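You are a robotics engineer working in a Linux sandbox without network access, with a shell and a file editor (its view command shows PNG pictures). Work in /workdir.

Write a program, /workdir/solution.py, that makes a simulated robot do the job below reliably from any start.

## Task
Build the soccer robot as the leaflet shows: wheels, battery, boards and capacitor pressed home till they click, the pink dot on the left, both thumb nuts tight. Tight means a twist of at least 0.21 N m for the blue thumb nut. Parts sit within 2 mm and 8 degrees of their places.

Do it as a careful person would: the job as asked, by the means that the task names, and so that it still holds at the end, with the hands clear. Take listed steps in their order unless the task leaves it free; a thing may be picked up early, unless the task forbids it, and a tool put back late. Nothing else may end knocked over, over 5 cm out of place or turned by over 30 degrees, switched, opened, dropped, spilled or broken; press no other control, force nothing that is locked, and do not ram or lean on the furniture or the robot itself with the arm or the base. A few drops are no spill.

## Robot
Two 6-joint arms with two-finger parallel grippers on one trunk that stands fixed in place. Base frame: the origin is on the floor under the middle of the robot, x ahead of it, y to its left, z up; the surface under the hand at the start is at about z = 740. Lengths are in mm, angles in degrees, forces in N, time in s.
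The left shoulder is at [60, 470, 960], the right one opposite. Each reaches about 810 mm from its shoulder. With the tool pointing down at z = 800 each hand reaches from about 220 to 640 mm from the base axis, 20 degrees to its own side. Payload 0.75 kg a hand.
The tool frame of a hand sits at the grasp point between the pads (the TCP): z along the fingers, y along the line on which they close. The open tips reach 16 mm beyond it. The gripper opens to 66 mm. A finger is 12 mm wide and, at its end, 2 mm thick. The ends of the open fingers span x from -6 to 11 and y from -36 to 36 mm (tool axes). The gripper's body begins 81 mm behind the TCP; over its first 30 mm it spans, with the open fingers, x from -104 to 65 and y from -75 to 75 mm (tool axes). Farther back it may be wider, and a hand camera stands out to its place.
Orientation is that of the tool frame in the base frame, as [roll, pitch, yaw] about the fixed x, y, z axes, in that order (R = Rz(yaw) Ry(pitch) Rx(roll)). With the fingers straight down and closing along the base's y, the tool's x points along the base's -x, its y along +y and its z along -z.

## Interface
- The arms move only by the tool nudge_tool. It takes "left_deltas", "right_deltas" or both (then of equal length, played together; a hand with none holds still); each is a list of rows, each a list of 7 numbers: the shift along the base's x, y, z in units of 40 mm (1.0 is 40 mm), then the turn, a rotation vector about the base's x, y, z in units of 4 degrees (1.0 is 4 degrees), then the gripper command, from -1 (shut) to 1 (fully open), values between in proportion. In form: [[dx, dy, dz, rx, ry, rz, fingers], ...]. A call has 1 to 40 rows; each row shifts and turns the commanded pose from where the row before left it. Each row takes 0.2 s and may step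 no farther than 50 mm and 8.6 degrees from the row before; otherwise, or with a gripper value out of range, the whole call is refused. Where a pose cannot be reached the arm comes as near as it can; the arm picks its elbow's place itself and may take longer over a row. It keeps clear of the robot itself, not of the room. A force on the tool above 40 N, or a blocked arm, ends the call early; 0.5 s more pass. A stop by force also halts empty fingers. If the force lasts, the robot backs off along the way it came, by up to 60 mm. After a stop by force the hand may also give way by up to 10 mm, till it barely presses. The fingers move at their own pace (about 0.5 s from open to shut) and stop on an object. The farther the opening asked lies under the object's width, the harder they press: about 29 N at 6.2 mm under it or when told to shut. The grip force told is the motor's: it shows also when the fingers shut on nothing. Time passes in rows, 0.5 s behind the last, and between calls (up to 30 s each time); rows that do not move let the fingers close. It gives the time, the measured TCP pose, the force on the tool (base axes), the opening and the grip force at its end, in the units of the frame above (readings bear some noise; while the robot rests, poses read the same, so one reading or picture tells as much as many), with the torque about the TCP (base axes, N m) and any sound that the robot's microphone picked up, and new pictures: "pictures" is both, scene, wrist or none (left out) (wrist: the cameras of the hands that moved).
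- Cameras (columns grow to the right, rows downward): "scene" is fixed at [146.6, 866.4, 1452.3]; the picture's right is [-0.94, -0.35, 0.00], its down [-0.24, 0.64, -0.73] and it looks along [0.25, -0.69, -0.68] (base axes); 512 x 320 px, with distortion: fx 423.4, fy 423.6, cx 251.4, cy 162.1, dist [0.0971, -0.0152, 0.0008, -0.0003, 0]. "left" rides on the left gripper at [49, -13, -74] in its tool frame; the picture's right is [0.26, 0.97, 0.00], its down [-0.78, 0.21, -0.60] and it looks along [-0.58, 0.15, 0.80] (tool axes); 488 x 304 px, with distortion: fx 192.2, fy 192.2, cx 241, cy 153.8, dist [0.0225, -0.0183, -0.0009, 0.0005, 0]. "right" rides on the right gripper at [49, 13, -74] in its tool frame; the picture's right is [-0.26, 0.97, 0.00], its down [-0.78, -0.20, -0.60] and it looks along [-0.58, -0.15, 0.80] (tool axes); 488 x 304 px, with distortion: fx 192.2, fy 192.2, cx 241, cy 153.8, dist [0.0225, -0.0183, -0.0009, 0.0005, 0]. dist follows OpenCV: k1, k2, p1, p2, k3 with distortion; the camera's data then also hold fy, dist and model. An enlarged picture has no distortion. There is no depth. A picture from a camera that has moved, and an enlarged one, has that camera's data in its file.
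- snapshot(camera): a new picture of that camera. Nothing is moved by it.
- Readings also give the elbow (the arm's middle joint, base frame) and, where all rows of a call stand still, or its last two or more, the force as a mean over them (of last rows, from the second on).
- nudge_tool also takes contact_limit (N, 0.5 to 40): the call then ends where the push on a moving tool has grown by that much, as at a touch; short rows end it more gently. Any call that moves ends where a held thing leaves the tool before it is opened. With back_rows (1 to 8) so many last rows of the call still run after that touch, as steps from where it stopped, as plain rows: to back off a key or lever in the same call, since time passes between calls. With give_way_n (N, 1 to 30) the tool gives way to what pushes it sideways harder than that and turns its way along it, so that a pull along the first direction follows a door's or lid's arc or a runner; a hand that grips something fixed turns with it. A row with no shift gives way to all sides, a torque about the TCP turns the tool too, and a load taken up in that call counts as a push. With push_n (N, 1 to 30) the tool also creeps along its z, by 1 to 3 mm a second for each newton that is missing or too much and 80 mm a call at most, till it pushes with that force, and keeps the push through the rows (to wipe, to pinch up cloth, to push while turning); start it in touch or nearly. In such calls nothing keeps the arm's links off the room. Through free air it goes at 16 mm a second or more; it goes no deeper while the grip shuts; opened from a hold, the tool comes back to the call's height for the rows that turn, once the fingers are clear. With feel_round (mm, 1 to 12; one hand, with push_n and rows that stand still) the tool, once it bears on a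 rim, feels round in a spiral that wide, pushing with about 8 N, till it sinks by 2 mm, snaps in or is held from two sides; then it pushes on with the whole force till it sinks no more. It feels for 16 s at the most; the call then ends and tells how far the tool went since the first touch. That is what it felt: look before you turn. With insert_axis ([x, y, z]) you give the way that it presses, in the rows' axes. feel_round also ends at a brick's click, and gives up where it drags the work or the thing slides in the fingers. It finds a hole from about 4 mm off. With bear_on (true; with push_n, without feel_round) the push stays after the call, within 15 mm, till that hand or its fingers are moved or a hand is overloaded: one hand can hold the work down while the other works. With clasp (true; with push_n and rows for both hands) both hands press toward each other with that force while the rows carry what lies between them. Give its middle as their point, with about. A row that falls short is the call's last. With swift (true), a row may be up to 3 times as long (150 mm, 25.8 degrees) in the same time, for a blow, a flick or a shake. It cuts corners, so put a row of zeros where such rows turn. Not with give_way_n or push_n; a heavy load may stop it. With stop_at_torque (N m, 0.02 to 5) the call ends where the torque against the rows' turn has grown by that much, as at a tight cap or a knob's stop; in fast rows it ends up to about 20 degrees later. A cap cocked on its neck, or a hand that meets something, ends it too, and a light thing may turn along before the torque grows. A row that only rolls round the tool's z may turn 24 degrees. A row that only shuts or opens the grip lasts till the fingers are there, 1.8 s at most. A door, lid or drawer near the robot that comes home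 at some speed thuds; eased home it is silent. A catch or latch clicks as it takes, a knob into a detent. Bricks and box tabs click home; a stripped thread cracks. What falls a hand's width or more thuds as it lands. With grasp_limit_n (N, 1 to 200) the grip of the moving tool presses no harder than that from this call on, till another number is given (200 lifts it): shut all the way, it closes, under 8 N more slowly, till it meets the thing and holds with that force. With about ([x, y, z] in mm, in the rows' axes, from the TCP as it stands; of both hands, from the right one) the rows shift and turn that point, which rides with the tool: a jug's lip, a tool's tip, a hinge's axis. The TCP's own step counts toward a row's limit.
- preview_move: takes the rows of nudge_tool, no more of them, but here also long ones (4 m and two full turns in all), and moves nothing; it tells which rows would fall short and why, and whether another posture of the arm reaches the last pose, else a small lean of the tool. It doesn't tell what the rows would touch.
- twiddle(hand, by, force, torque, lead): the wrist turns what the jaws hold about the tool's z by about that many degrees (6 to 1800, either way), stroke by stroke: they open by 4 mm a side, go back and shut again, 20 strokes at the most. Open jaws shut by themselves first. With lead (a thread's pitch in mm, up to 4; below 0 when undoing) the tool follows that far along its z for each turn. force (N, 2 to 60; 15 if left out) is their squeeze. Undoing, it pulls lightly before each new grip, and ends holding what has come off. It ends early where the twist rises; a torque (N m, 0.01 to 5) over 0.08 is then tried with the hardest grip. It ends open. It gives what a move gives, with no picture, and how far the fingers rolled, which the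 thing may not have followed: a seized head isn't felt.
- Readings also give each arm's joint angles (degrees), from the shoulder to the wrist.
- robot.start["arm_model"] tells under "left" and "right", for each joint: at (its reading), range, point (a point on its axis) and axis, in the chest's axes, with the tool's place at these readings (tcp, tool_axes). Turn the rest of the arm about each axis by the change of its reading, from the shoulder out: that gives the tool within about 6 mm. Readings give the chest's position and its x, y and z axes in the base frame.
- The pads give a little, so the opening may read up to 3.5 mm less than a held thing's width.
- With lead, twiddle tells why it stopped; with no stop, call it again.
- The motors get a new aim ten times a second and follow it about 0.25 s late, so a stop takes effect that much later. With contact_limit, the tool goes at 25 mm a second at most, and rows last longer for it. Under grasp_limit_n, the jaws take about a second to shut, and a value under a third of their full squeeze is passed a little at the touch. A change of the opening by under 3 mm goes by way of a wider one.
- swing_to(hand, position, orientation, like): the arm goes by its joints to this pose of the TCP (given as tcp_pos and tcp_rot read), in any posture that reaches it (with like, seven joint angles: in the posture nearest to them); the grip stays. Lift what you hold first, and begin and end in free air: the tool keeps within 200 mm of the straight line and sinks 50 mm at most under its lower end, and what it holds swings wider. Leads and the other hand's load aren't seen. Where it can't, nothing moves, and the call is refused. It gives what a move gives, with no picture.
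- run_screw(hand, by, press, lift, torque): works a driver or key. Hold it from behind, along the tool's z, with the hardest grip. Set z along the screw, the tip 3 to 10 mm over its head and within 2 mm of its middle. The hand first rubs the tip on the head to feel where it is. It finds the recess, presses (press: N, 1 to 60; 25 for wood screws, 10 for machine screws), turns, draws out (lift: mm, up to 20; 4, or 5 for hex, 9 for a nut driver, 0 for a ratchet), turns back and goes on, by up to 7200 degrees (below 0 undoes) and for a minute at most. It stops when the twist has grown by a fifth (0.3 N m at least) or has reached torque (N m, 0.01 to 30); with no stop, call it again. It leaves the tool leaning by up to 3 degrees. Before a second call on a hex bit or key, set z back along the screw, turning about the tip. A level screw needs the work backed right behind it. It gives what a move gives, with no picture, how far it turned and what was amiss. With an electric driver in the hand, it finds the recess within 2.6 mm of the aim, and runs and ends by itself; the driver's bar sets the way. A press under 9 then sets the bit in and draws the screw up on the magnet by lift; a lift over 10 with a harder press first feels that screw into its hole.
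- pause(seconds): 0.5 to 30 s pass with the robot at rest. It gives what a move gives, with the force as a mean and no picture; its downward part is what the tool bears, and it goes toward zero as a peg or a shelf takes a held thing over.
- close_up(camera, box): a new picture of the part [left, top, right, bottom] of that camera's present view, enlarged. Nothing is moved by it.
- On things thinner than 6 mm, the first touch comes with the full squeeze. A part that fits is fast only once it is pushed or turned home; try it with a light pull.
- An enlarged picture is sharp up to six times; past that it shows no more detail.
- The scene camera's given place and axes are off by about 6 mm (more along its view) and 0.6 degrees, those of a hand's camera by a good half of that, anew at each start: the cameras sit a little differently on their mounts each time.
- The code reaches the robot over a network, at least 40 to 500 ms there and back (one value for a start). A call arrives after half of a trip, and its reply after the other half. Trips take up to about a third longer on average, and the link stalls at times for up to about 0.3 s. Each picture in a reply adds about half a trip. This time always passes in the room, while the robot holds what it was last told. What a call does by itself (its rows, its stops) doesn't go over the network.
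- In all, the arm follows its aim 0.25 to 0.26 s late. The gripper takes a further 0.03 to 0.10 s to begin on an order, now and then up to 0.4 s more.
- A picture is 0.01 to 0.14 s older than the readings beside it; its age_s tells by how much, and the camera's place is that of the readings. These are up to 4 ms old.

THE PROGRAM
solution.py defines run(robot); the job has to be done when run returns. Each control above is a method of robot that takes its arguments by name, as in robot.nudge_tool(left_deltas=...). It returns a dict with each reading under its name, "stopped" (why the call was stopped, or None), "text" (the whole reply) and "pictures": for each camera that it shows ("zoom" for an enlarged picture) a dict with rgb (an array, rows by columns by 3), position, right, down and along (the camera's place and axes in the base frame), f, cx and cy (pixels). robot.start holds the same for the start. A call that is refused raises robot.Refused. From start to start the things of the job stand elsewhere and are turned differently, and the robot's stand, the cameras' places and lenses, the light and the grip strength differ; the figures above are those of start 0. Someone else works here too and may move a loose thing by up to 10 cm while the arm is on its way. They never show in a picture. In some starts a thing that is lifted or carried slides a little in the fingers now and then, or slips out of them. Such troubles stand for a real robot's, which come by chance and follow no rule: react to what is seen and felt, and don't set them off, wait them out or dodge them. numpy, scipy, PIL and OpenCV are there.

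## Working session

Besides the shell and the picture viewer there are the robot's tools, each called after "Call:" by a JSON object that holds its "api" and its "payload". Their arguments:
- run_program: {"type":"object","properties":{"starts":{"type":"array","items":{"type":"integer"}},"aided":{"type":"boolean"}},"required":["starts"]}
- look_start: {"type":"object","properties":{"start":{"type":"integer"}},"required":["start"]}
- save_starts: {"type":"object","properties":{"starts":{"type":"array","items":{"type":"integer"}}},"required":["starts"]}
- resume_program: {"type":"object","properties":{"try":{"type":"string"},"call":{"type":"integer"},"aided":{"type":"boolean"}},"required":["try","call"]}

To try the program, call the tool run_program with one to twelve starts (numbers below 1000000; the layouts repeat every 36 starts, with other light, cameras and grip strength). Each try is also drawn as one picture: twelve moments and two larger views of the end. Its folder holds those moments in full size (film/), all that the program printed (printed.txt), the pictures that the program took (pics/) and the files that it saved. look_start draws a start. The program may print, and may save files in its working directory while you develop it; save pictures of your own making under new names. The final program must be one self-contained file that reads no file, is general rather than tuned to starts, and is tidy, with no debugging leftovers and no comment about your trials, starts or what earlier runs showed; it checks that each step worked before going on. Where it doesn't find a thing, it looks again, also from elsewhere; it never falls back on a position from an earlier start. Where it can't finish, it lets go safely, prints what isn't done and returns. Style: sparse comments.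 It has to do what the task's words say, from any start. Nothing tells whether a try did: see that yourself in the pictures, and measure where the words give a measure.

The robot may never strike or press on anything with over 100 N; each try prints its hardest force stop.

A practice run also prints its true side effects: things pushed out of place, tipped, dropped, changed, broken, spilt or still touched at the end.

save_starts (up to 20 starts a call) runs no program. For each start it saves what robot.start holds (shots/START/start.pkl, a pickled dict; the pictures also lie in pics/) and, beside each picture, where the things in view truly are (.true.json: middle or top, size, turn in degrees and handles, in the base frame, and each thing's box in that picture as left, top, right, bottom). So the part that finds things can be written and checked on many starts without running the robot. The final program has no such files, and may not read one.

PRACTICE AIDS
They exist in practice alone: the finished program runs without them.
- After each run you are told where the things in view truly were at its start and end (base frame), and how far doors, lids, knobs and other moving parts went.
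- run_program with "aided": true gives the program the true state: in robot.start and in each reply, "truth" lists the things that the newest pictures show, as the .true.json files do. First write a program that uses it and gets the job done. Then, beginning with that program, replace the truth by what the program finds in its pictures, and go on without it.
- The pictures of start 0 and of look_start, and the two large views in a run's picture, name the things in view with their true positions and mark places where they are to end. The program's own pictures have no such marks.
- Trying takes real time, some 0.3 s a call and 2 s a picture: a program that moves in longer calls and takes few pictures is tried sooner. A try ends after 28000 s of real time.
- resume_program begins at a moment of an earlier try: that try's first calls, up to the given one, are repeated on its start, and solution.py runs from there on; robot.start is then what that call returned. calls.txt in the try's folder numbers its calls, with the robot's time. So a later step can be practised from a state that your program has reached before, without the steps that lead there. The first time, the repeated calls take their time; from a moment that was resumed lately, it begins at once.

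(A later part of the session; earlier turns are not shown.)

View /workdir/v/m.png

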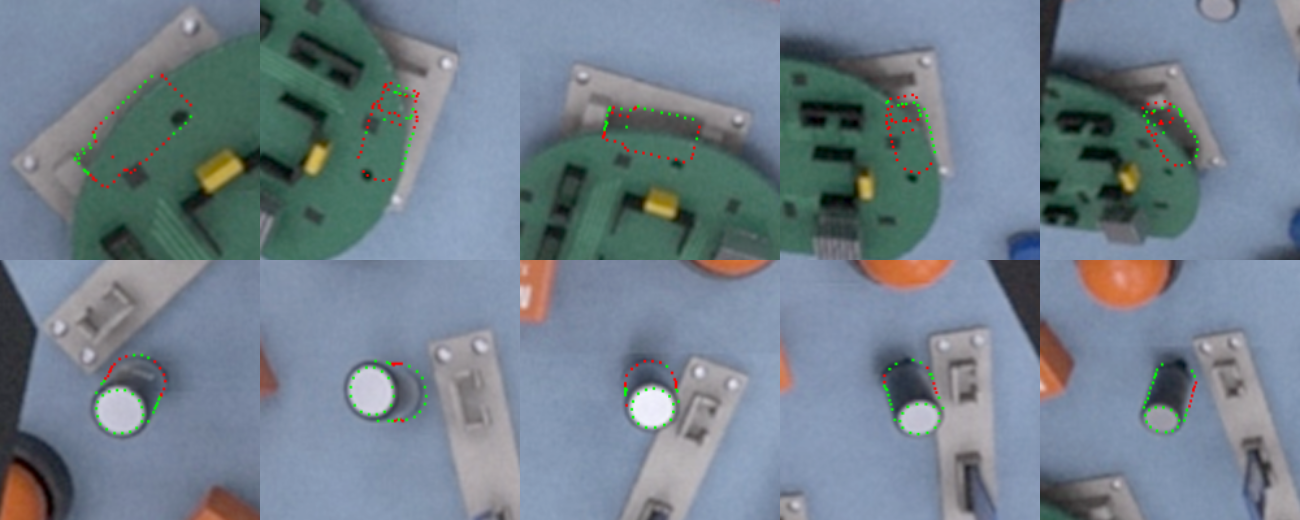

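```bash
cd /workdir; cat dev/plan.py
```

```text
# ---------------------------------------------------------------- choosing grips, handovers and ways

SIDES = ('left', 'right')
OTHER = {'left': 'right', 'right': 'left'}
STANDOFF = 50.
BODY = np.array([(x, y, z) for x, z in ((168, 770), (168, 795), (168, 820), (160, 840), (140, 848), (115, 848)) for y in range(-400, 401, 16)] +
                [(*p, z) for s in SIDES for p in polygon(100, 24) + SHOULDER[s][:2] for z in range(740, 900, 30)])
Hold = namedtuple('Hold', 'cost side grip width part')
Goal = namedtuple('Goal', 'T way stroke final', defaults=[True])
Way = namedtuple('Way', 'cost thing hold goal taker')
NO_HOLD, NO_WAY = Hold(np.inf, *[None] * 4), Way(np.inf, *[None] * 4)
# At the edge of reach a part may be taken askew, or left a little off its seat and pressed home afterwards.
OFF_PICK = [((0, 0, 0, 0, 0, a), 3 + abs(a) / 5) for a in (12, -12, 24, -24)] + [
    ((0, 0, abs(a) / 4, x * a, y * a, 0), 4 + abs(a) / 4) for a in (10, -10, 18, -18) for x, y in polygon(1, 8)[:4]]
OFF_GOAL = {'motor': [((0, 0, up, 0, 0, 0), 1 + up / 2) for up in (3, 6, 9, 12)],
            **{name: [((0, 0, 0, 0, 0, a), 3 + abs(a)) for a in (2, -2, 4, -4, 6, -6)] for name in ('red', 'blue')}}


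@lru_cache(None)
def palm(side):
    s, eye = Shape(), -13 if side == 'left' else 13
    for box in ((-25, 25, -78, 78, -101, -67), (17, 68, eye - 14, eye + 14, -95, -64), (-113, -17, -27, 27, -139, -89),
                (-39, 43, -39, 39, -240, -98)):
        s.box(*box, 'finger')
    return s.done()


@lru_cache(None)
def gripper(side, width, play=0):
    """The room that a hand takes at this opening and up to play less, a little enlarged behind the fingers."""
    s = Shape()
    for k in (1, -1):
        s.hull(finger_points(width, k) + finger_points(width - play, k), 'finger')
        s.box(-29, 34, k * ((width - play) / 2 + 3), k * (width / 2 + 30.5), -86, -41, 'finger')
    for corners in palm(side).corners:
        s.hull(corners, 'finger')
    s.done()
    points = s.outline(s.mid, 3.)[0]
    s.points = np.vstack([s.tips, points[points[:, 2] > -15], thin(points, 14)])
    return s


def opened(width, extra=14):
    return int(min(66, width + extra))


def clearance(shape, T, points):
    p = T[:3, :3].T @ points.T - (T[:3, 3] @ T[:3, :3] + shape.mid)[:, None]
    p = p[:, (np.abs(p) < (shape.hi - shape.mid + 12)[:, None]).all(0)]
    return min(12., shape.gaps(p.T + shape.mid).min()) if p.size else 12.


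def limb_gap(side, q, points):
    """Distance of the points from the forearm and the upper arm."""
    joints, gap = chain(side, q)[0], np.inf
    for a, b in ((joints[1], joints[2]), (joints[2], joints[4])):
        s = np.clip((points - a) @ (b - a) / ((b - a) @ (b - a)), 0, 1)
        gap = min(gap, np.linalg.norm(points - a - s[:, None] * (b - a), axis=1).min(initial=np.inf) - 45)
    return gap


def arms_gap(a, qa, b, qb, hands=True):
    gap = np.inf
    for (s, q), (t, r) in (((a, qa), (b, qb)), ((b, qb), (a, qa))):
        hand = apply(fk(s, q), gripper(s, 66).points)
        joints = chain(s, q)[0]
        gap = min(gap, limb_gap(t, r, hand), limb_gap(t, r, np.linspace(joints[2], joints[4], 8)) - 45)
        if hands:
            gap = min(gap, 3 * clearance(gripper(t, 66), fk(t, r), hand) - 6)
    return gap


def strain(q):
    """How awkward each posture is; infinite near the end of a joint's travel or a singular wrist."""
    head, lift, elbow, roll, pitch, spin_ = np.moveaxis(q, -1, 0)
    ok = (elbow > 21) & (elbow < 150) & (lift < 68.6) & (lift > -45) & (np.abs(head) < 110) & (np.abs(roll) < 155)
    ok &= (pitch > 8) & (pitch < 118) & (np.abs(spin_) < 165)
    over = np.maximum([44 - elbow, 34 - pitch, np.abs(roll) - 90, np.abs(spin_) - 135, elbow - 125, lift - 60], 0)
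    return np.where(ok, np.tensordot(1 / np.square([13., 14, 60, 30, 15, 6]), over ** 2, 1), np.inf)


def raised(side, q, lift, draw):
    """The first three joint angles with the wrist lifted and drawn toward the shoulder."""
    wrist = chain(side, q)[0][4] - SHOULDER[side]
    wrist += Z * lift - unit(wrist * (1, 1, 0)) * min(draw, np.hypot(*wrist[:2]) - 220)
    wrist[:2] *= min(1, np.sqrt(595 ** 2 - wrist[2] ** 2) / np.hypot(*wrist[:2]))
    return ik(side, pose(SHOULDER[side] + wrist + HAND * Z))[:3]


def back(G, distance):
    return G @ pose((0, 0, -distance))


class Station:
    """The ways in which one hand can take a part where it lies, or put it on its goal."""

    def __init__(self, world, side, thing, goal=None, hold=None, askew=False, stride=1, away=None):
        kind = thing.kind
        self.side, self.goal, self.cache, self.least = side, goal, {}, (1.8 if goal else 1.2) if hold is None else 0.5
        self.grips, self.widths, costs = (kind.grips, kind.widths, kind.costs) if hold is None else (
            hold.grip[None], [hold.width], np.zeros(1))
        T = thing.T if goal is None else goal.T
        changes = [((0,) * 6, 0), *((OFF_GOAL.get(kind.name, ()) if goal else () if kind.round else OFF_PICK) if askew else ())]
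        self.parts = np.vstack([nudged(T, np.array(c, float), apply(T, kind.shape.mid)) @ kind.same[::stride] for c, _ in changes])
        self.G = G = self.parts @ self.grips[:, None]
        costs = costs[:, None] + np.repeat([extra for _, extra in changes], len(kind.same[::stride]))
        for failed in (h.grip for h in thing.failed if h.side == side):
            costs[(np.abs(self.grips - failed)[:, :3] / (9, .4, .3, 12)).max((1, 2)) < 1] += 5
        way, stroke = thing.exit if goal is None else goal[1:3]
        self.path = [G, back(G, 20), back(G, STANDOFF if goal is None else 30), pose(way * stroke / 2) @ G, pose(way * (stroke + (21 if goal else 8))) @ G]
        postures = [ik(side, self.path[k]) for k in (0, 2, 4)]
        cost = np.max([strain(q) for q in postures], 0) + costs
        cost[np.ptp(postures, axis=0).max(-1) > 70] = np.inf
        along = np.degrees(np.arccos(np.clip(-G[..., :3, 2] @ way, -1, 1)))
        sight = np.degrees(np.arccos(np.clip(G[..., 2, :3] @ (0.55, 0, -0.83), -1, 1)))
        cost += (along / 45) ** 2 * (1 if goal else 0.5) + (np.maximum(sight - 45, 0) / 30) ** 2
        for width in set(self.widths):
            k = np.equal(self.widths, width)
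            low = (G[k][..., 2, :3] @ gripper(side, opened(width)).tips.T).min(-1) + G[k][..., 2, 3] - TABLE
            cost[k] += np.where(low < (1.2 if hold is None else -0.5), np.inf, np.maximum(3 - low, 0) / 2)
        self.rough = cost
        self.bound = cost.min(1)
        self.room = lambda: world.near(away or thing, T, goal is None)

    def crowding(self, g, s):
        hand = gripper(self.side, opened(self.widths[g])) if self.goal is None else gripper(self.side, opened(self.widths[g], 5), 6)
        if callable(self.room):
            self.room = self.room()
        solid, vague, tall = self.room
        gap, doubt = 12., 12.
        for k, poses in enumerate(self.path[:3] if self.goal is None else self.path):
            gap = min(gap, clearance(hand, poses[g, s], solid))
            if gap < self.least:
                return np.inf
            doubt = min(doubt, clearance(hand, poses[g, s], vague))
        doubt = min(doubt, limb_gap(self.side, ik(self.side, self.G[g, s]), tall))
        return max(4.5 - gap, 0) * 0.7 + max(5 - doubt, 0) * 1.2

    def best(self, g):
        if g not in self.cache:
            cost, which = np.inf, 0
            for s in np.argsort(self.rough[g])[:24]:
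                if self.rough[g, s] >= cost:
                    break
                cost, which = min((cost, which), (self.rough[g, s] + self.crowding(g, s), s))
            self.cache[g] = Hold(cost, self.side, self.grips[g], self.widths[g], self.parts[which])
        return self.cache[g]

    def holds(self, most=120):
        found = []
        for g in np.argsort(self.bound):
            if len(found) >= most or not np.isfinite(self.bound[g]):
                break
            if np.isfinite(self.best(g).cost):
                found.append(self.best(g))
        return sorted(found, key=lambda h: h.cost)


def direct(pick, place, limit=np.inf):
    """The best grip that serves both stations, with the cost of both."""
    found = NO_HOLD
    bound = pick.bound + place.bound
    for g in np.argsort(bound):
        if bound[g] >= min(found.cost, limit):
            break
        if np.isfinite(place.best(g).cost) and pick.best(g).cost + place.best(g).cost < found.cost:
            found = pick.best(g)._replace(cost=pick.best(g).cost + place.best(g).cost)
    return found


def hands_gap(giver, taker):
    """Room between two hands on one part, also while the one comes and the other goes."""
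    a, b = gripper(giver.side, opened(giver.width, 9)), gripper(taker.side, opened(taker.width))
    gap = 12.
    for out, in_ in ((0, 0), (0, 12), (12, 0), (0, 30), (30, 0)):
        T = inv(back(giver.grip, out)) @ back(taker.grip, in_)
        gap = min(gap, clearance(b, T, a.points))
        if gap < 2.5:
            break
        gap = min(gap, clearance(a, inv(T), b.points))
    return gap


TURNS = np.array([pose(R=R) for R in Rot.random(2500, random_state=1).as_matrix()])


def meeting(world, kind, giver, taker, check=False):
    """Cost and pose of the part at which both hands reach it best."""
    T = np.vstack([pose(world.meeting_point + (dx, 0, 0)) @ TURNS @ pose(-kind.shape.mid) for dx in (0, 50)])
    cost = np.repeat([0, 0.5], len(TURNS))
    for h in (giver, taker):
        G = T @ h.grip
        q, far = ik(h.side, G), ik(h.side, back(G, STANDOFF))
        cost = cost + np.maximum(strain(q), strain(far)) + (1 + G[:, 2, 2]) ** 2 + np.where(np.abs(q - far).max(1) > 50, np.inf, 0)
    solid = thin(np.vstack(world.around(world.meeting_point, 400, world.carried)), 8) if check else None
    for k in np.argsort(cost)[:25]:
        if not np.isfinite(cost[k]):
            break
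        G = [T[k] @ h.grip for h in (giver, taker)]
        if arms_gap(giver.side, ik(giver.side, G[0]), taker.side, ik(taker.side, G[1]), False) > 15 and (not check or all(
                clearance(gripper(h.side, 66), back(g, d), solid) > 10 for h, g in zip((giver, taker), G) for d in (0, STANDOFF))):
            return cost[k], T[k]
    return np.inf, None


def handover(world, kind, givers, takers, limit=np.inf, enough=6):
    """The cheapest pair of holds between which the part can change hands: cost, giver, taker."""
    found, tried = (np.inf, None, None), 0
    turns = kind.same[::max(1, len(kind.same) // 20)]
    for cost, a, b in sorted(((a.cost + b.cost, a, b) for a in givers for b in takers if a.side != b.side), key=lambda c: c[0]):
        if cost + 5 >= min(found[0], limit) or tried >= enough:
            break
        grips = [g for g in turns @ b.grip if g[:3, 2] @ a.grip[:3, 2] < 0.75]
        gaps = [hands_gap(a, b._replace(grip=g)) for g in grips]
        for k in np.argsort(gaps)[::-1][:3]:
            if gaps[k] >= 2.5:
                taker = b._replace(grip=grips[k])
                total = cost + 5 + max(8 - gaps[k], 0) * 0.6 + meeting(world, kind, a, taker)[0] / 2
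                tried += np.isfinite(total)
                if total < found[0]:
                    found = total, a, taker
    return found


@lru_cache(None)
def free_holds(kind, side):
    """A spread of holds that a hand can take on the part in mid-air."""
    order = np.lexsort((np.random.default_rng(0).random(len(kind.costs)), kind.costs // 1.5))
    return [Hold(kind.costs[g], side, kind.grips[g], kind.widths[g], None) for g in order
            if clearance(gripper(side, opened(kind.widths[g])), kind.grips[g], kind.points) > 2.5]


def two_handovers(world, kind, starts, ends):
    found = np.inf, None, None
    for side in SIDES:
        first, last = ([h for h in holds if h.side != side][:25] for holds in (starts, ends))
        wins = 0
        for between in free_holds(kind, side)[:400] if first and last else ():
            onward = handover(world, kind, [between._replace(cost=0)], last, enough=1)[0]
            if np.isfinite(onward):
                way = handover(world, kind, first, [between._replace(cost=between.cost + onward + 2)], enough=1)
                found = min(found, way, key=lambda w: w[0])
                wins += np.isfinite(way[0])
            if wins >= 5:
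                break
    return found


def goals_of(name):
    """Where parts of a kind go in the chassis's frame, the way they come from and how far they slide."""
    def down(x, y, z, stroke):
        return Goal(pose((x, y, z)), Z, stroke)
    if name in ('motor', 'wheel'):
        u = 30 if name == 'motor' else 84.5
        frames = [spin(Z, a) @ spin(Y, 90, (u, 0, 14)) for a in CRADLES]
        return [Goal(T, Z, 18) if name == 'motor' else Goal(T, T[:3, 2], 10) for T in frames]
    if name in SOCKETS:
        return [down(*SOCKETS[name][:2], DECK_TOP, 9)]
    if name == 'spacer':
        return [down(x, y, DECK_TOP, ROD_TOP - DECK_TOP) for x, y in RODS]
    if name == 'nut':
        return [down(x, y, ROD_TOP - 10, 10) for x, y in RODS]
    return [{'solenoid': down(-48, 0, 0, 9), 'deck': down(0, 0, DECK_TOP, ROD_TOP - DECK_TOP + 4), 'battery': down(5, 0, DECK_TOP, 11),
             'bar': down(5, 0, DECK_TOP + 40, ROD_TOP - DECK_TOP - 40)}[name]]


STEPS = ('solenoid', 'motor', 'wheel', 'deck', 'battery', 'capacitor', 'blue', 'red', 'spacer', 'bar', 'nut')


def misfit(kind, T, goal):
    """Shift of the part's middle and its turn from T to the goal, leaving out turns that change nothing."""
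    shift = apply(goal, kind.shape.mid) - apply(T, kind.shape.mid)
    if kind.round:
        a, b = T[:3, 2], goal[:3, 2] * (np.sign(T[:3, 2] @ goal[:3, 2]) if kind.name == 'spacer' else 1)
        return np.r_[shift, unit(np.cross(a, b)) * np.degrees(np.arccos(np.clip(a @ b, -1, 1)))]
    return np.r_[shift, rotvec(goal[:3, :3] @ T[:3, :3].T)]


class Thing:
    def __init__(self, kind, T, slack=(4, 4, 1.5, .5, .5, 5), surety=1.):
        self.kind, self.T, self.slack, self.surety = kind, T, slack, surety
        self.fitted, self.studied, self.failed, self.exit = False, False, [], (Z, 37)
        self.twist, self.tightened = 0., False

    @property
    def centre(self):
        return apply(self.T, self.kind.shape.mid)


class World:
    """What is known of the table: the parts, and points on whatever else stands there."""

    def __init__(self):
        self.things, self.chassis, self.carried = [], None, None
        self.clutter, self.bare = np.zeros((0, 3)), np.zeros((0, 2))
        self.meeting_point, self.last_seen = None, {}

    def around(self, p, radius, without=None):
        solid = [apply(t.T, t.kind.points) for t in self.things if t is not without and np.linalg.norm(t.centre - p) < radius + 60]
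        solid = np.vstack(solid + [BODY])
        return [P[np.linalg.norm(P - p, axis=1) < radius] for P in (solid, self.clutter)]

    def near(self, thing, T, counted):
        """Points on the parts round a part at T (with its own, if counted), on clutter, and on all that is tall."""
        p, size = apply(T, thing.kind.shape.mid), thing.kind.shape.radius
        solid, vague = self.around(p, 260 + size, thing)
        close = np.linalg.norm(solid - p, axis=1) < size + 22
        solid = np.vstack([solid[close], thin(solid[~close], 6), *[apply(T, thing.kind.points)] * counted])
        tall = np.vstack(self.around(p, 500, thing))
        return solid, vague, thin(tall[tall[:, 2] > TABLE + 50], 15)

    def goals(self, name):
        C = self.chassis.T
        taken = [t.centre for t in self.things if t.fitted and t.kind.name == name]
        goals = [Goal(C @ T, C[:3, :3] @ way, stroke) for T, way, stroke, _ in goals_of(name)]
        return [g for g in goals if all(np.linalg.norm(apply(g.T, KINDS[name].shape.mid) - c) > 25 for c in taken)]

    def free_spots(self, thing, sides):
        """Up to two places on the table with room for the part, within easy reach of these arms."""
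        points = thin(np.vstack(self.around(self.chassis.centre, 900, thing)), 6)
        room = cKDTree(points[:, :2]).query(self.bare)[0] - thing.kind.shape.radius
        far = np.max([np.linalg.norm(self.bare - SHOULDER[s][:2], axis=1) for s in sides], 0)
        cost = np.maximum(50 - room, 0) * 2.5 + np.maximum(np.abs(far - 400), 50) + np.where((room < 12) | (far > 660), np.inf, 0)
        spots = []
        while len(spots) < 2 and np.isfinite(cost.min()):
            spots.append(np.r_[self.bare[cost.argmin()], TABLE])
            cost[np.linalg.norm(self.bare - spots[-1][:2], axis=1) < 70] = np.inf
        return spots

    def lose(self, thing, p):
        self.things.remove(thing)
        self.last_seen[thing.kind.name], self.carried = p, None

    def missing(self, name):
        return len(goals_of(name)) - sum(t.kind.name == name for t in self.things)

    def loose(self, name):
        return [t for t in self.things if t.kind.name == name and not t.fitted]


def by_cost(stations):
    return sorted((h for s in stations for h in s.holds()), key=lambda h: h.cost)


class InHand:
    """Stands in for a station where the part is held already."""

    def __init__(self, hold):
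        self.hold, self.side, self.bound = hold._replace(cost=0.), hold.side, np.zeros(1)

    def best(self, g):
        return self.hold

    def holds(self):
        return [self.hold]


def by_table(world, thing, source, places, hold, limit):
    """The best way that sets the part down and takes it up anew."""
    best, kind = NO_WAY, thing.kind
    stride = 1 + len(kind.same) // 25
    for side in SIDES:
        ends = [p for p in places if p.side == side and p.holds(1)]
        floor = source.bound.min() + min([p.holds(1)[0].cost for p in ends], default=np.inf)
        for spot in world.free_spots(thing, {side, source.side}) if floor + 4 < limit else ():
            for rest, extra in kind.parkings:
                for yaw in range(0, 1 if kind.round and rest[2, 2] > 0.9 else 360, 20):
                    if floor + extra >= min(limit, best.cost):
                        break
                    parked = Thing(kind, spin(Z, yaw, spot) @ rest)
                    goal = Goal(parked.T, Z, 10, False)
                    again = Station(world, side, parked, stride=stride, away=thing)
                    onward = min((direct(again, p, min(limit, best.cost) - extra) for p in ends), key=lambda h: h.cost).cost + extra
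                    if np.isfinite(onward):
                        first = direct(source, Station(world, source.side, thing, goal, hold, stride=stride), min(limit, best.cost) - onward)
                        if first.cost + onward < best.cost:
                            best = Way(first.cost + onward, thing, first, goal, None)
    return best


def choose(world, things, goals, hold=None, parking=True):
    """The best next move for one of these parts, or for the one in the hand."""
    best, kind = NO_WAY, things[0].kind
    for askew in (False, True):
        sources = {t: [InHand(hold)] if hold else [Station(world, s, t, askew=askew) for s in SIDES] for t in things}
        places = [Station(world, s, things[0], goal, None, askew) for goal in goals for s in SIDES]
        for t in things:
            for source in sources[t]:
                for place in [Station(world, hold.side, t, goal, hold, askew) for goal in goals] if hold else places:
                    first = direct(source, place, best.cost) if place.side == source.side else NO_HOLD
                    if first.cost < best.cost:
                        best = Way(first.cost, t, first, place.goal, None)
        for t in sorted(things, key=lambda t: min(s.bound.min() for s in sources[t])):
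            for source in sources[t] if parking and best.cost > 8 else ():
                best = min(best, by_table(world, t, source, places, hold, best.cost), key=lambda w: w.cost)
            if best.cost > 8:
                starts, ends = by_cost(sources[t]), by_cost(places)
                cost, giver, taker = handover(world, kind, starts, ends, best.cost)
                if askew and min(cost, best.cost) > 25:
                    cost, giver, taker = min((cost, giver, taker), two_handovers(world, kind, starts, ends), key=lambda w: w[0])
                if cost < best.cost:
                    best = Way(cost, t, giver, None, taker)
            if np.isfinite(best.cost):
                break
        if best.cost < 15:
            break
    return best


def finished(world, *names):
    """The world as it will be with the parts of these kinds in their places."""
    future = copy(world)
    future.things = world.things + [Thing(KINDS[name], goal.T) for name in names for goal in world.goals(name)]
    return future


def aside(world, thing):
    """The best way to set a part down where it is clear of the growing robot."""
    future = finished(world, 'motor', 'wheel', 'deck')
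    places = [Station(world, s, thing, goal) for goal in world.goals(thing.kind.name) for s in SIDES]
    ways = (by_table(future, thing, Station(world, s, thing, askew=True), places, None, np.inf) for s in SIDES)
    return min(ways, key=lambda w: w.cost)


def set_down(world, thing, hold):
    """The easiest way to put the held part on the table, however it then lies."""
    ways = [NO_WAY]
    for spot in finished(world, 'motor', 'wheel').free_spots(thing, [hold.side]):
        for rest, yaw in itertools.product(thing.kind.rests, range(0, 360, 30)):
            goal = Goal(spin(Z, yaw, spot) @ rest, Z, 10, False)
            cost = Station(world, hold.side, thing, goal, hold, stride=1 + len(thing.kind.same) // 25).best(0).cost
            ways.append(Way(cost + 3 * (rest[2, 2] < 0.9), thing, hold, goal, None))
    best = min(ways, key=lambda w: w.cost)
    if best.thing is None:
        raise Trouble('there is no place to put the %s down' % thing.kind.name)
    return best


def hemmed_in(world):
    """The parts that the growing robot would run into or put out of reach."""
    future = finished(world, 'motor', 'wheel', 'deck')
    future.things = [t for t in future.things if t.fitted or t not in world.things or t.kind.name not in STEPS[:4]]
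    lanes = cKDTree(np.vstack([apply(pose(g.way * d) @ g.T, KINDS['wheel'].points) for g in world.goals('wheel') for d in (0, 15, 30, 45)]))
    near = [t for name in ('battery', 'capacitor', 'spacer', 'nut') for t in world.loose(name) if np.linalg.norm(t.centre - world.chassis.centre) < 230]
    return [t for t in near if lanes.query(apply(t.T, t.kind.points))[0].min() < 5 or choose(future, [t], world.goals(t.kind.name)).cost > 20]


def turning_stroke(world, nut, step=7.5):
    """The hand, its first pose in the nut's frame and the angle for the longest easy clockwise stroke about the nut."""
    centre, best = pose(nut.T[:3, 3] * (1, 1, 0) + Z * (world.chassis.T[2, 3] + NUT_SEAT + 1), world.chassis.T[:3, :3]), (np.inf,)
    solid, vague, _ = world.near(nut, centre, False)
    solid = np.vstack([solid[np.linalg.norm(solid - centre[:3, 3], axis=1) > 6], vague])
    spins = np.array([spin(Z, -a) for a in np.arange(0, 720, step)])
    for side in SIDES:
        for grip in nut.kind.grips[nut.kind.grips[:, 2, 2] < -0.55]:
            G = centre @ spins @ grip
            q = ik(side, G)
            cost = np.maximum(strain(q), strain(ik(side, pose(Z * 30) @ G)))
            for k in np.flatnonzero(np.isfinite(cost[:48])):
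                if clearance(gripper(side, 38), G[k], solid) < 1.5:
                    cost[k::48] = np.inf
            jump = np.abs(np.diff(q, axis=0)).max(1) > 25
            for n in (4, 6, 8, 10, 12, 16, 20, 24):
                for k in range(48):
                    total = cost[k:k + n + 1].max() + 60 / n + 4 * (1 + grip[2, 2]) + (np.inf if jump[k:k + n].any() else 0)
                    best = min(best, (total, side, spins[k] @ pose(-Z) @ grip, n * step), key=lambda b: b[0])
    if not np.isfinite(best[0]):
        raise Trouble('no hand can turn the nut')
    return best[1:]
```

```bash
cd /workdir; cat dev/arm.py; grep -n "^CAN\|^def \|^class " dev/parts.py; sed -n '/^CAN/,+3p' dev/parts.py
```

```text
# ---------------------------------------------------------------- one arm

# Spread of the small shifts (mm) and turns (degrees) by which each joint and the camera may differ from the readings.
ERRORS = np.array([[.5, .5, .5, .1, .1, .7], [.5, .5, .5, .1, .7, .1], [.7, .7, .7, .1, .7, .1], [.7, .7, .7, .15, .15, 3],
                   [.7, 1.5, .7, .25, 3, .15], [.7, .7, .5, .25, .25, 3], [.3, .3, .3, .35, .35, .35]])
STIFFNESS = np.array([3.6, 4.2, 5., 1.5, 1.8, 1.2])
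# What the command has to lead the joints by, as first guess and spread: each joint's sag, each joint's friction,
# the growth of both with the shoulder's load, and the offset (mm) of the commanded point.
LEADS = np.array([[0, -1.6, -.5, 0, -.08, 0, .12, 1.25, .3, .08, .12, .1, -1.5, .7, 0, 0, 0],
                  [.08, .3, .15, .1, .1, .1, .05, .25, .1, .05, .06, .05, .4, .3, .8, .8, .8]])


def without_shoulder(J, way):
    """The joint turns that come nearest to a wanted move of the tool, above all across the way, while the shoulder rests."""
    weights = 0.6 * np.eye(6)
    weights[:3, :3] = np.eye(3) - 0.6 * np.outer(way, way)
    A = weights @ J * (np.arange(6) != 1)
    return np.linalg.solve(A.T @ A + 0.01 * np.eye(6), A.T @ weights)


class Arm:
    """Moves one arm to true poses, allowing for its errors and for the friction in its joints."""

    def __init__(self, robot, side):
        self.robot, self.side = robot, side
        self.errors = np.zeros((7, 6))
        self.leads, self.doubt = LEADS[0].copy(), np.diag(LEADS[1] ** 2)
        self.grip, self.held, self.hold, self.way_out, self.heard, self.partner = 1., None, None, None, '', None
        self.take(robot.start)
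        self.cmd, self.adrift = self.q, True
        pic = robot.start['pictures'][side]
        self.lens = pic['f'], pic['cx'], pic['cy']
        given = View(pic).read
        self.nominal = pose((48.55, -13 if side == 'left' else 13, -74.25), self.read[:3, :3].T @ given[:3, :3])
        self.shift = (self.read @ self.nominal - given)[:3, 3]
        self.mount = self.nominal

    def take(self, reply):
        side = self.side
        self.reply = reply
        self.read = pose(reply[side + '_tcp_pos'], Rot.from_euler('xyz', reply[side + '_tcp_rot'], degrees=True).as_matrix())
        joints = np.delete(reply[side + '_joint angles'], 2) * SIGNS[side]
        q = ik(side, self.read)
        self.q = q if np.abs(q - joints).max() < 1.5 else joints
        self.width = float(reply[side + '_grip_width'])
        self.force = np.array(reply[side + '_force'], float)
        self.heard += ' '.join(line for line in reply.get('text', '').splitlines() if line.startswith('heard'))
        trace('reply', self, reply)

    def frames(self, q):
        """The frame before each joint and, last, the true pose of the tool."""
        out = [pose(SHOULDER[self.side])]
        for a, axis, link, e in zip(q, AXES, LINKS, self.errors):
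            out.append(out[-1] @ pose(e[:3], turn(e[3:])) @ spin(axis, a) @ pose(link))
        return out

    def true(self, q):
        return self.frames(q)[-1]

    @property
    def T(self):
        return self.true(self.q)

    @property
    def camera(self):
        """The camera's pose in the tool frame."""
        return pose(self.errors[6, :3], turn(self.errors[6, 3:])) @ self.mount

    @property
    def offsets(self):
        return (self.errors[:6, 3:] * AXES).sum(1)

    def aim(self, G):
        """The joint readings at which the tool truly is at G."""
        q = ik(self.side, G) - self.offsets
        if np.isnan(q).any():
            return q
        for _ in range(3):
            T, J = self.true(q), jacobian(self.side, q + self.offsets)
            miss = np.r_[G[:3, 3] - T[:3, 3], rotvec(G[:3, :3] @ T[:3, :3].T)]
            q = q + np.linalg.solve(J.T @ J + 0.003 * np.eye(6), J.T @ miss)
        return q

    def terms(self, q, way):
        points, _, T = chain(self.side, q)
        out = np.linalg.norm((np.vstack([points[2:4], T[:3, 3]]) - points[0])[:, :2], axis=1)
        load = np.eye(6)[1] * (out @ (0.3, 0.4, 0.3) / 400 - 1.2)
        return np.c_[np.eye(6), np.eye(6) * way, load, load * way, np.linalg.pinv(jacobian(self.side, q), 1e-3)[:, :3]]

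    def band(self, q):
        """How far the command has to lead each joint to move it down (first row) or up."""
        return np.sort([self.terms(q, way) @ self.leads for way in (-1, 1)], axis=0)

    def learn(self, start, moved):
        """Refine the leads by the joints that were driven to the end of the last move."""
        sure = (np.sign(moved) * (self.q - start) > (.15, .25, .6, .4, .5, .4)) & (np.abs(moved) > 0.07)
        self.doubt += np.diag((LEADS[1] / np.where(np.arange(len(self.leads)) < 6, 4, 25)) ** 2)
        for row, lead, noise in zip(self.terms(self.q, np.sign(moved))[sure], (self.cmd - self.q)[sure], np.array([.07, .2, .25, .2, .22, .2])[sure]):
            miss = lead - row @ self.leads
            gain = self.doubt @ row / (row @ self.doubt @ row + noise ** 2 * (1 + row[-3:] @ row[-3:]) + miss ** 2 / 3)
            self.leads += gain * miss
            self.doubt -= np.outer(gain, row @ self.doubt)

    def anchor(self):
        """Make the commanded pose known: rows only ever shift it."""
        self.leads[-3:] = self.doubt[-3:] = self.doubt[:, -3:] = 0
        self.doubt[-3:, -3:] = np.diag(LEADS[1, -3:] ** 2)
        q = self.q + self.band(self.q).mean(0)
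        T = fk(self.side, q)
        self.take(self.robot.swing_to(hand=self.side, position=T[:3, 3].tolist(), like=np.insert(q * SIGNS[self.side], 2, 0).tolist(),
                                      orientation=Rot.from_matrix(T[:3, :3]).as_euler('xyz', degrees=True).tolist()))
        self.cmd, self.adrift = q, False

    def send(self, commands, **options):
        """Run rows through these joint commands."""
        rows, last = [], fk(self.side, self.cmd)
        for c in commands:
            T = fk(self.side, c)
            step = np.r_[(T[:3, 3] - last[:3, 3]) / 40, rotvec(T[:3, :3] @ last[:3, :3].T) / 4]
            n = max(1, int(np.ceil(max(np.linalg.norm(step[:3]) / 1.2, np.linalg.norm(step[3:]) / 2.1))))
            rows += [[*map(float, step / n), float(self.grip)]] * n
            last = T
        for k in range(0, len(rows), 40):
            self.take(self.robot.nudge_tool(**{self.side + '_deltas': rows[k:k + 40]}, **options))
            if 'out of reach' in self.reply['text']:
                self.reply['stopped'] = 'out of reach'
            if self.reply['stopped']:
                for arm in (self, self.partner):
                    arm.cmd, arm.adrift = arm.q, True
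                return self.reply
        self.cmd = np.array(commands[-1])
        return self.reply

    def follow(self, path, free=True, **options):
        """Lead the joints through these readings. In free air, learn from where they end."""
        commands, start, q, lead = [], self.q, self.q, self.cmd - self.q
        for goal in path:
            low, high = self.band(goal)
            fresh = np.clip(lead + 15 * (goal - q), low, high)
            if np.abs(fresh - lead).max() > 0.7 and len(path) > 1:
                commands.append(q + fresh)
            commands.append(goal + fresh)
            moved, q, lead = goal - q, goal, fresh
        self.send(commands + commands[-1:], **options)
        trace('joints', self, start, path, commands, free)
        if free and not self.adrift:
            self.learn(start if len(path) < 4 else np.array(path[-4]), moved)
        return self.reply

    def line(self, G, pace=15., **options):
        """Move the tool straight to G, by about pace mm a row."""
        T = self.T
        shift, twist = G[:3, 3] - T[:3, 3], rotvec(G[:3, :3] @ T[:3, :3].T)
        n = max(1, int(np.ceil(max(np.linalg.norm(shift), 4 * np.linalg.norm(twist)) / pace)))
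        path = [self.aim(pose(T[:3, 3] + s * shift, turn(s * twist) @ T[:3, :3])) for s in np.arange(1, n + 1) / n]
        if np.isnan(path).any():
            raise Trouble('a straight move leaves the reach of the arm')
        return self.follow(path, **options)

    def leverage(self, q, point):
        """How one degree of each joint moves a point of the tool, and turns it."""
        J = jacobian(self.side, q + self.offsets)
        J[:3] += np.radians(np.cross(J[3:].T, self.T[:3, :3] @ point)).T
        return J

    def creep(self, G, point, way, pace=5., **options):
        """A short step along the way to G. The other joints stand in where the shoulder would have to turn round."""
        q, step = self.aim(G), self.miss(G, point)[:3]
        if np.isnan(q).any():
            raise Trouble('a short step leaves the reach of the arm')
        least = self.q[1] + 0.06 * np.sign(self.cmd[1] - self.q[1] - self.band(self.q)[:, 1].mean())
        if (q[1] - least) * (least - self.q[1]) < 0:
            J = self.leverage(q, point)
            lost = J[:, 1] * (q[1] - least)
            extra = without_shoulder(J, way) @ lost
            lost -= J @ extra
            if abs(lost[:3] @ way) < 0.2 * abs(step @ way) + 0.4 and np.linalg.norm(np.cross(lost[:3], way)) < 0.4 and np.linalg.norm(lost[3:]) < 1.5:
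                q += extra + np.eye(6)[1] * (least - q[1])
        return self.follow(np.linspace(self.q, q, int(np.linalg.norm(step) / pace) + 2)[1:], **options)

    def rock(self, G, point, way, radius):
        """Bear on toward G while a point of the tool circles across the way."""
        q, across = self.aim(G), np.linalg.svd(way[None])[2][1:]
        circle = np.vstack([polygon(0.6 * radius, 7), polygon(radius, 9), [[0, 0]]]) @ across
        return self.follow(q + circle @ without_shoulder(self.leverage(q, point), way)[:, :3].T, free=False)

    def miss(self, G, point=(0, 0, 0)):
        """Shift of a point of the tool, and turn, from here to G."""
        T = self.T
        return np.r_[apply(G, point) - apply(T, point), rotvec(G[:3, :3] @ T[:3, :3].T)]

    def settle(self, G, within=0.6, point=(0, 0, 0), tries=4, **options):
        for _ in range(tries):
            miss = self.miss(G, point)
            if np.linalg.norm(miss[:3]) < within and np.linalg.norm(miss[3:]) < 0.7:
                break
            self.line(G, **options)

    def push(self, G, force, point=(0, 0, 0), rows=2):
        """Aim at G and bear on with this force, acting at a point of the tool."""
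        q = self.aim(G)
        joints, axes, T = chain(self.side, q)
        torque = np.cross(axes, apply(T, point) - joints) @ force / 1000
        low, high = self.band(q)
        goal = q + (low + high) / 2 + (high - low) / 2 * np.clip(2 * torque, -1, 1) + torque / STIFFNESS
        return self.send([*np.linspace(self.cmd, goal, rows + 1)[1:], goal])

    def relax(self):
        return self.send([self.q + self.band(self.q).mean(0)] * 2)

    def fingers(self, width, **options):
        self.grip = float(np.clip(width / 33 - 1, -1, 1))
        return self.send([self.cmd], **options)

    def view(self, pic):
        view = View(pic)
        view.arm, view.width = self, self.width
        view.q = ik(self.side, pose(self.shift) @ view.read @ inv(self.nominal))
        if not np.abs(view.q - self.q).max() < 3:
            view.q = self.q
        return self.place(view)

    def place(self, view):
        view.tool = self.true(view.q)
        view.T = view.tool @ self.camera
        return view

    def zoom(self, box):
        return self.view(self.robot.close_up(camera=self.side, box=[float(b) for b in box])['pictures']['zoom'])

    def panorama(self):
        """The camera's whole view, put together from four enlarged pictures."""
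        tiles = [[self.zoom((x, y, x + 244, y + 152)) for x in (0, 244)] for y in (0, 152)]
        view = tiles[0][0]

        def scaled(tile, corner):
            k = view.f / tile.f
            return cv2.warpAffine(tile.rgb, np.c_[k * np.eye(2), view.c - corner * view.size - k * tile.c], tuple(view.size.tolist()),
                                  flags=cv2.INTER_CUBIC, borderMode=cv2.BORDER_REPLICATE)
        view.rgb = joined(*(joined(*(scaled(t, (i, j)) for i, t in enumerate(row)), 1) for j, row in enumerate(tiles)), 0).clip(0, 255).astype(np.uint8)
        view.size = np.array(view.rgb.shape[1::-1])
        return view

    def look(self, points):
        """An enlarged picture that takes in these points, as far as the camera sees them."""
        f, *c = self.lens
        p = apply(inv(self.T @ self.camera), points)
        uv = np.clip(p[:, :2] / np.maximum(p[:, 2:], 20) * f + c, 0, (487, 303))
        half = np.array([1.6, 1]) * np.clip((np.ptp(uv, axis=0) / (3.2, 2)).max() + 2, 26, 151)
        mid = np.clip((uv.min(0) + uv.max(0)) / 2, half, (487, 303) - half)
        return self.zoom(np.r_[mid - half, mid + half])


def carried(R, lever):
    """What a small shift and turn along the axes R does to a point that lies lever away."""
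    return np.block([[R, np.radians(np.cross(np.eye(3), -lever)) @ R], [np.zeros((3, 3)), R]])


def calibrate(arms, sights, chassis, guess):
    """Fit the arms' errors and the chassis's pose to all sights of the chassis; gives that pose."""
    mid = KINDS['chassis'].shape.mid
    prior = 1 / np.r_[np.tile(ERRORS.ravel(), len(arms)), 60, 60, .7, .03, .03, 30] ** 2
    for _ in range(3):
        centre = apply(chassis, mid)
        x = np.r_[np.ravel([a.errors for a in arms]), centre - apply(guess, mid), rotvec(chassis[:3, :3] @ guess[:3, :3].T)]
        H, g = np.diag(prior), -prior * x
        for arm, q, seen, cov in sights:
            frames = arm.frames(q)
            camera = frames[-1] @ arm.camera
            T = camera @ seen
            miss = np.r_[apply(T, mid) - centre, rotvec(T[:3, :3] @ chassis[:3, :3].T)]
            moves = [carried(F[:3, :3], centre - F[:3, 3]) for F in frames]
            J = np.zeros((6, len(x)))
            k = 42 * arms.index(arm)
            J[:, k:k + 42], J[:, -6:] = np.hstack(moves), -np.eye(6)
            W = np.linalg.inv(3 * cov + moves[-1] @ np.diag(np.repeat([.2, .08], 3) ** 2) @ moves[-1].T)
            W = W / (1 + miss @ W @ miss / 40 * (_ > 0))
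            H, g = H + J.T @ W @ J, g - J.T @ W @ miss
        step = np.linalg.solve(H, g)
        for k, arm in enumerate(arms):
            arm.errors += step[42 * k:42 * k + 42].reshape(7, 6)
        chassis = nudged(chassis, step[-6:], centre)
    return chassis
16:def polygon(r, n, phase=0.):
21:def wall(s, a, b, at, thick, height, T=EYE):
27:def chassis_shape():
51:def deck_shape():
80:def finger_points(width, k):
86:def fingers_shape(width):
96:def motor_shape():
108:def wheel_shape():
121:def solenoid_shape():
129:def battery_shape():
136:def plug_shape(half, edges):
143:def board_shape(colour):
158:def capacitor_shape(with_plug=True):
167:def spacer_shape():
176:def bar_shape():
184:def nut_shape():
195:def fan(centre, axis, width, past, cost=0., step=10):
206:def resting(shape, R):
218:class Kind:
236:def fans(axis, width, *spots, step=10):
240:def board_grips(half):
263:CAN = capacitor_shape(False)
CAN = capacitor_shape(False)
```

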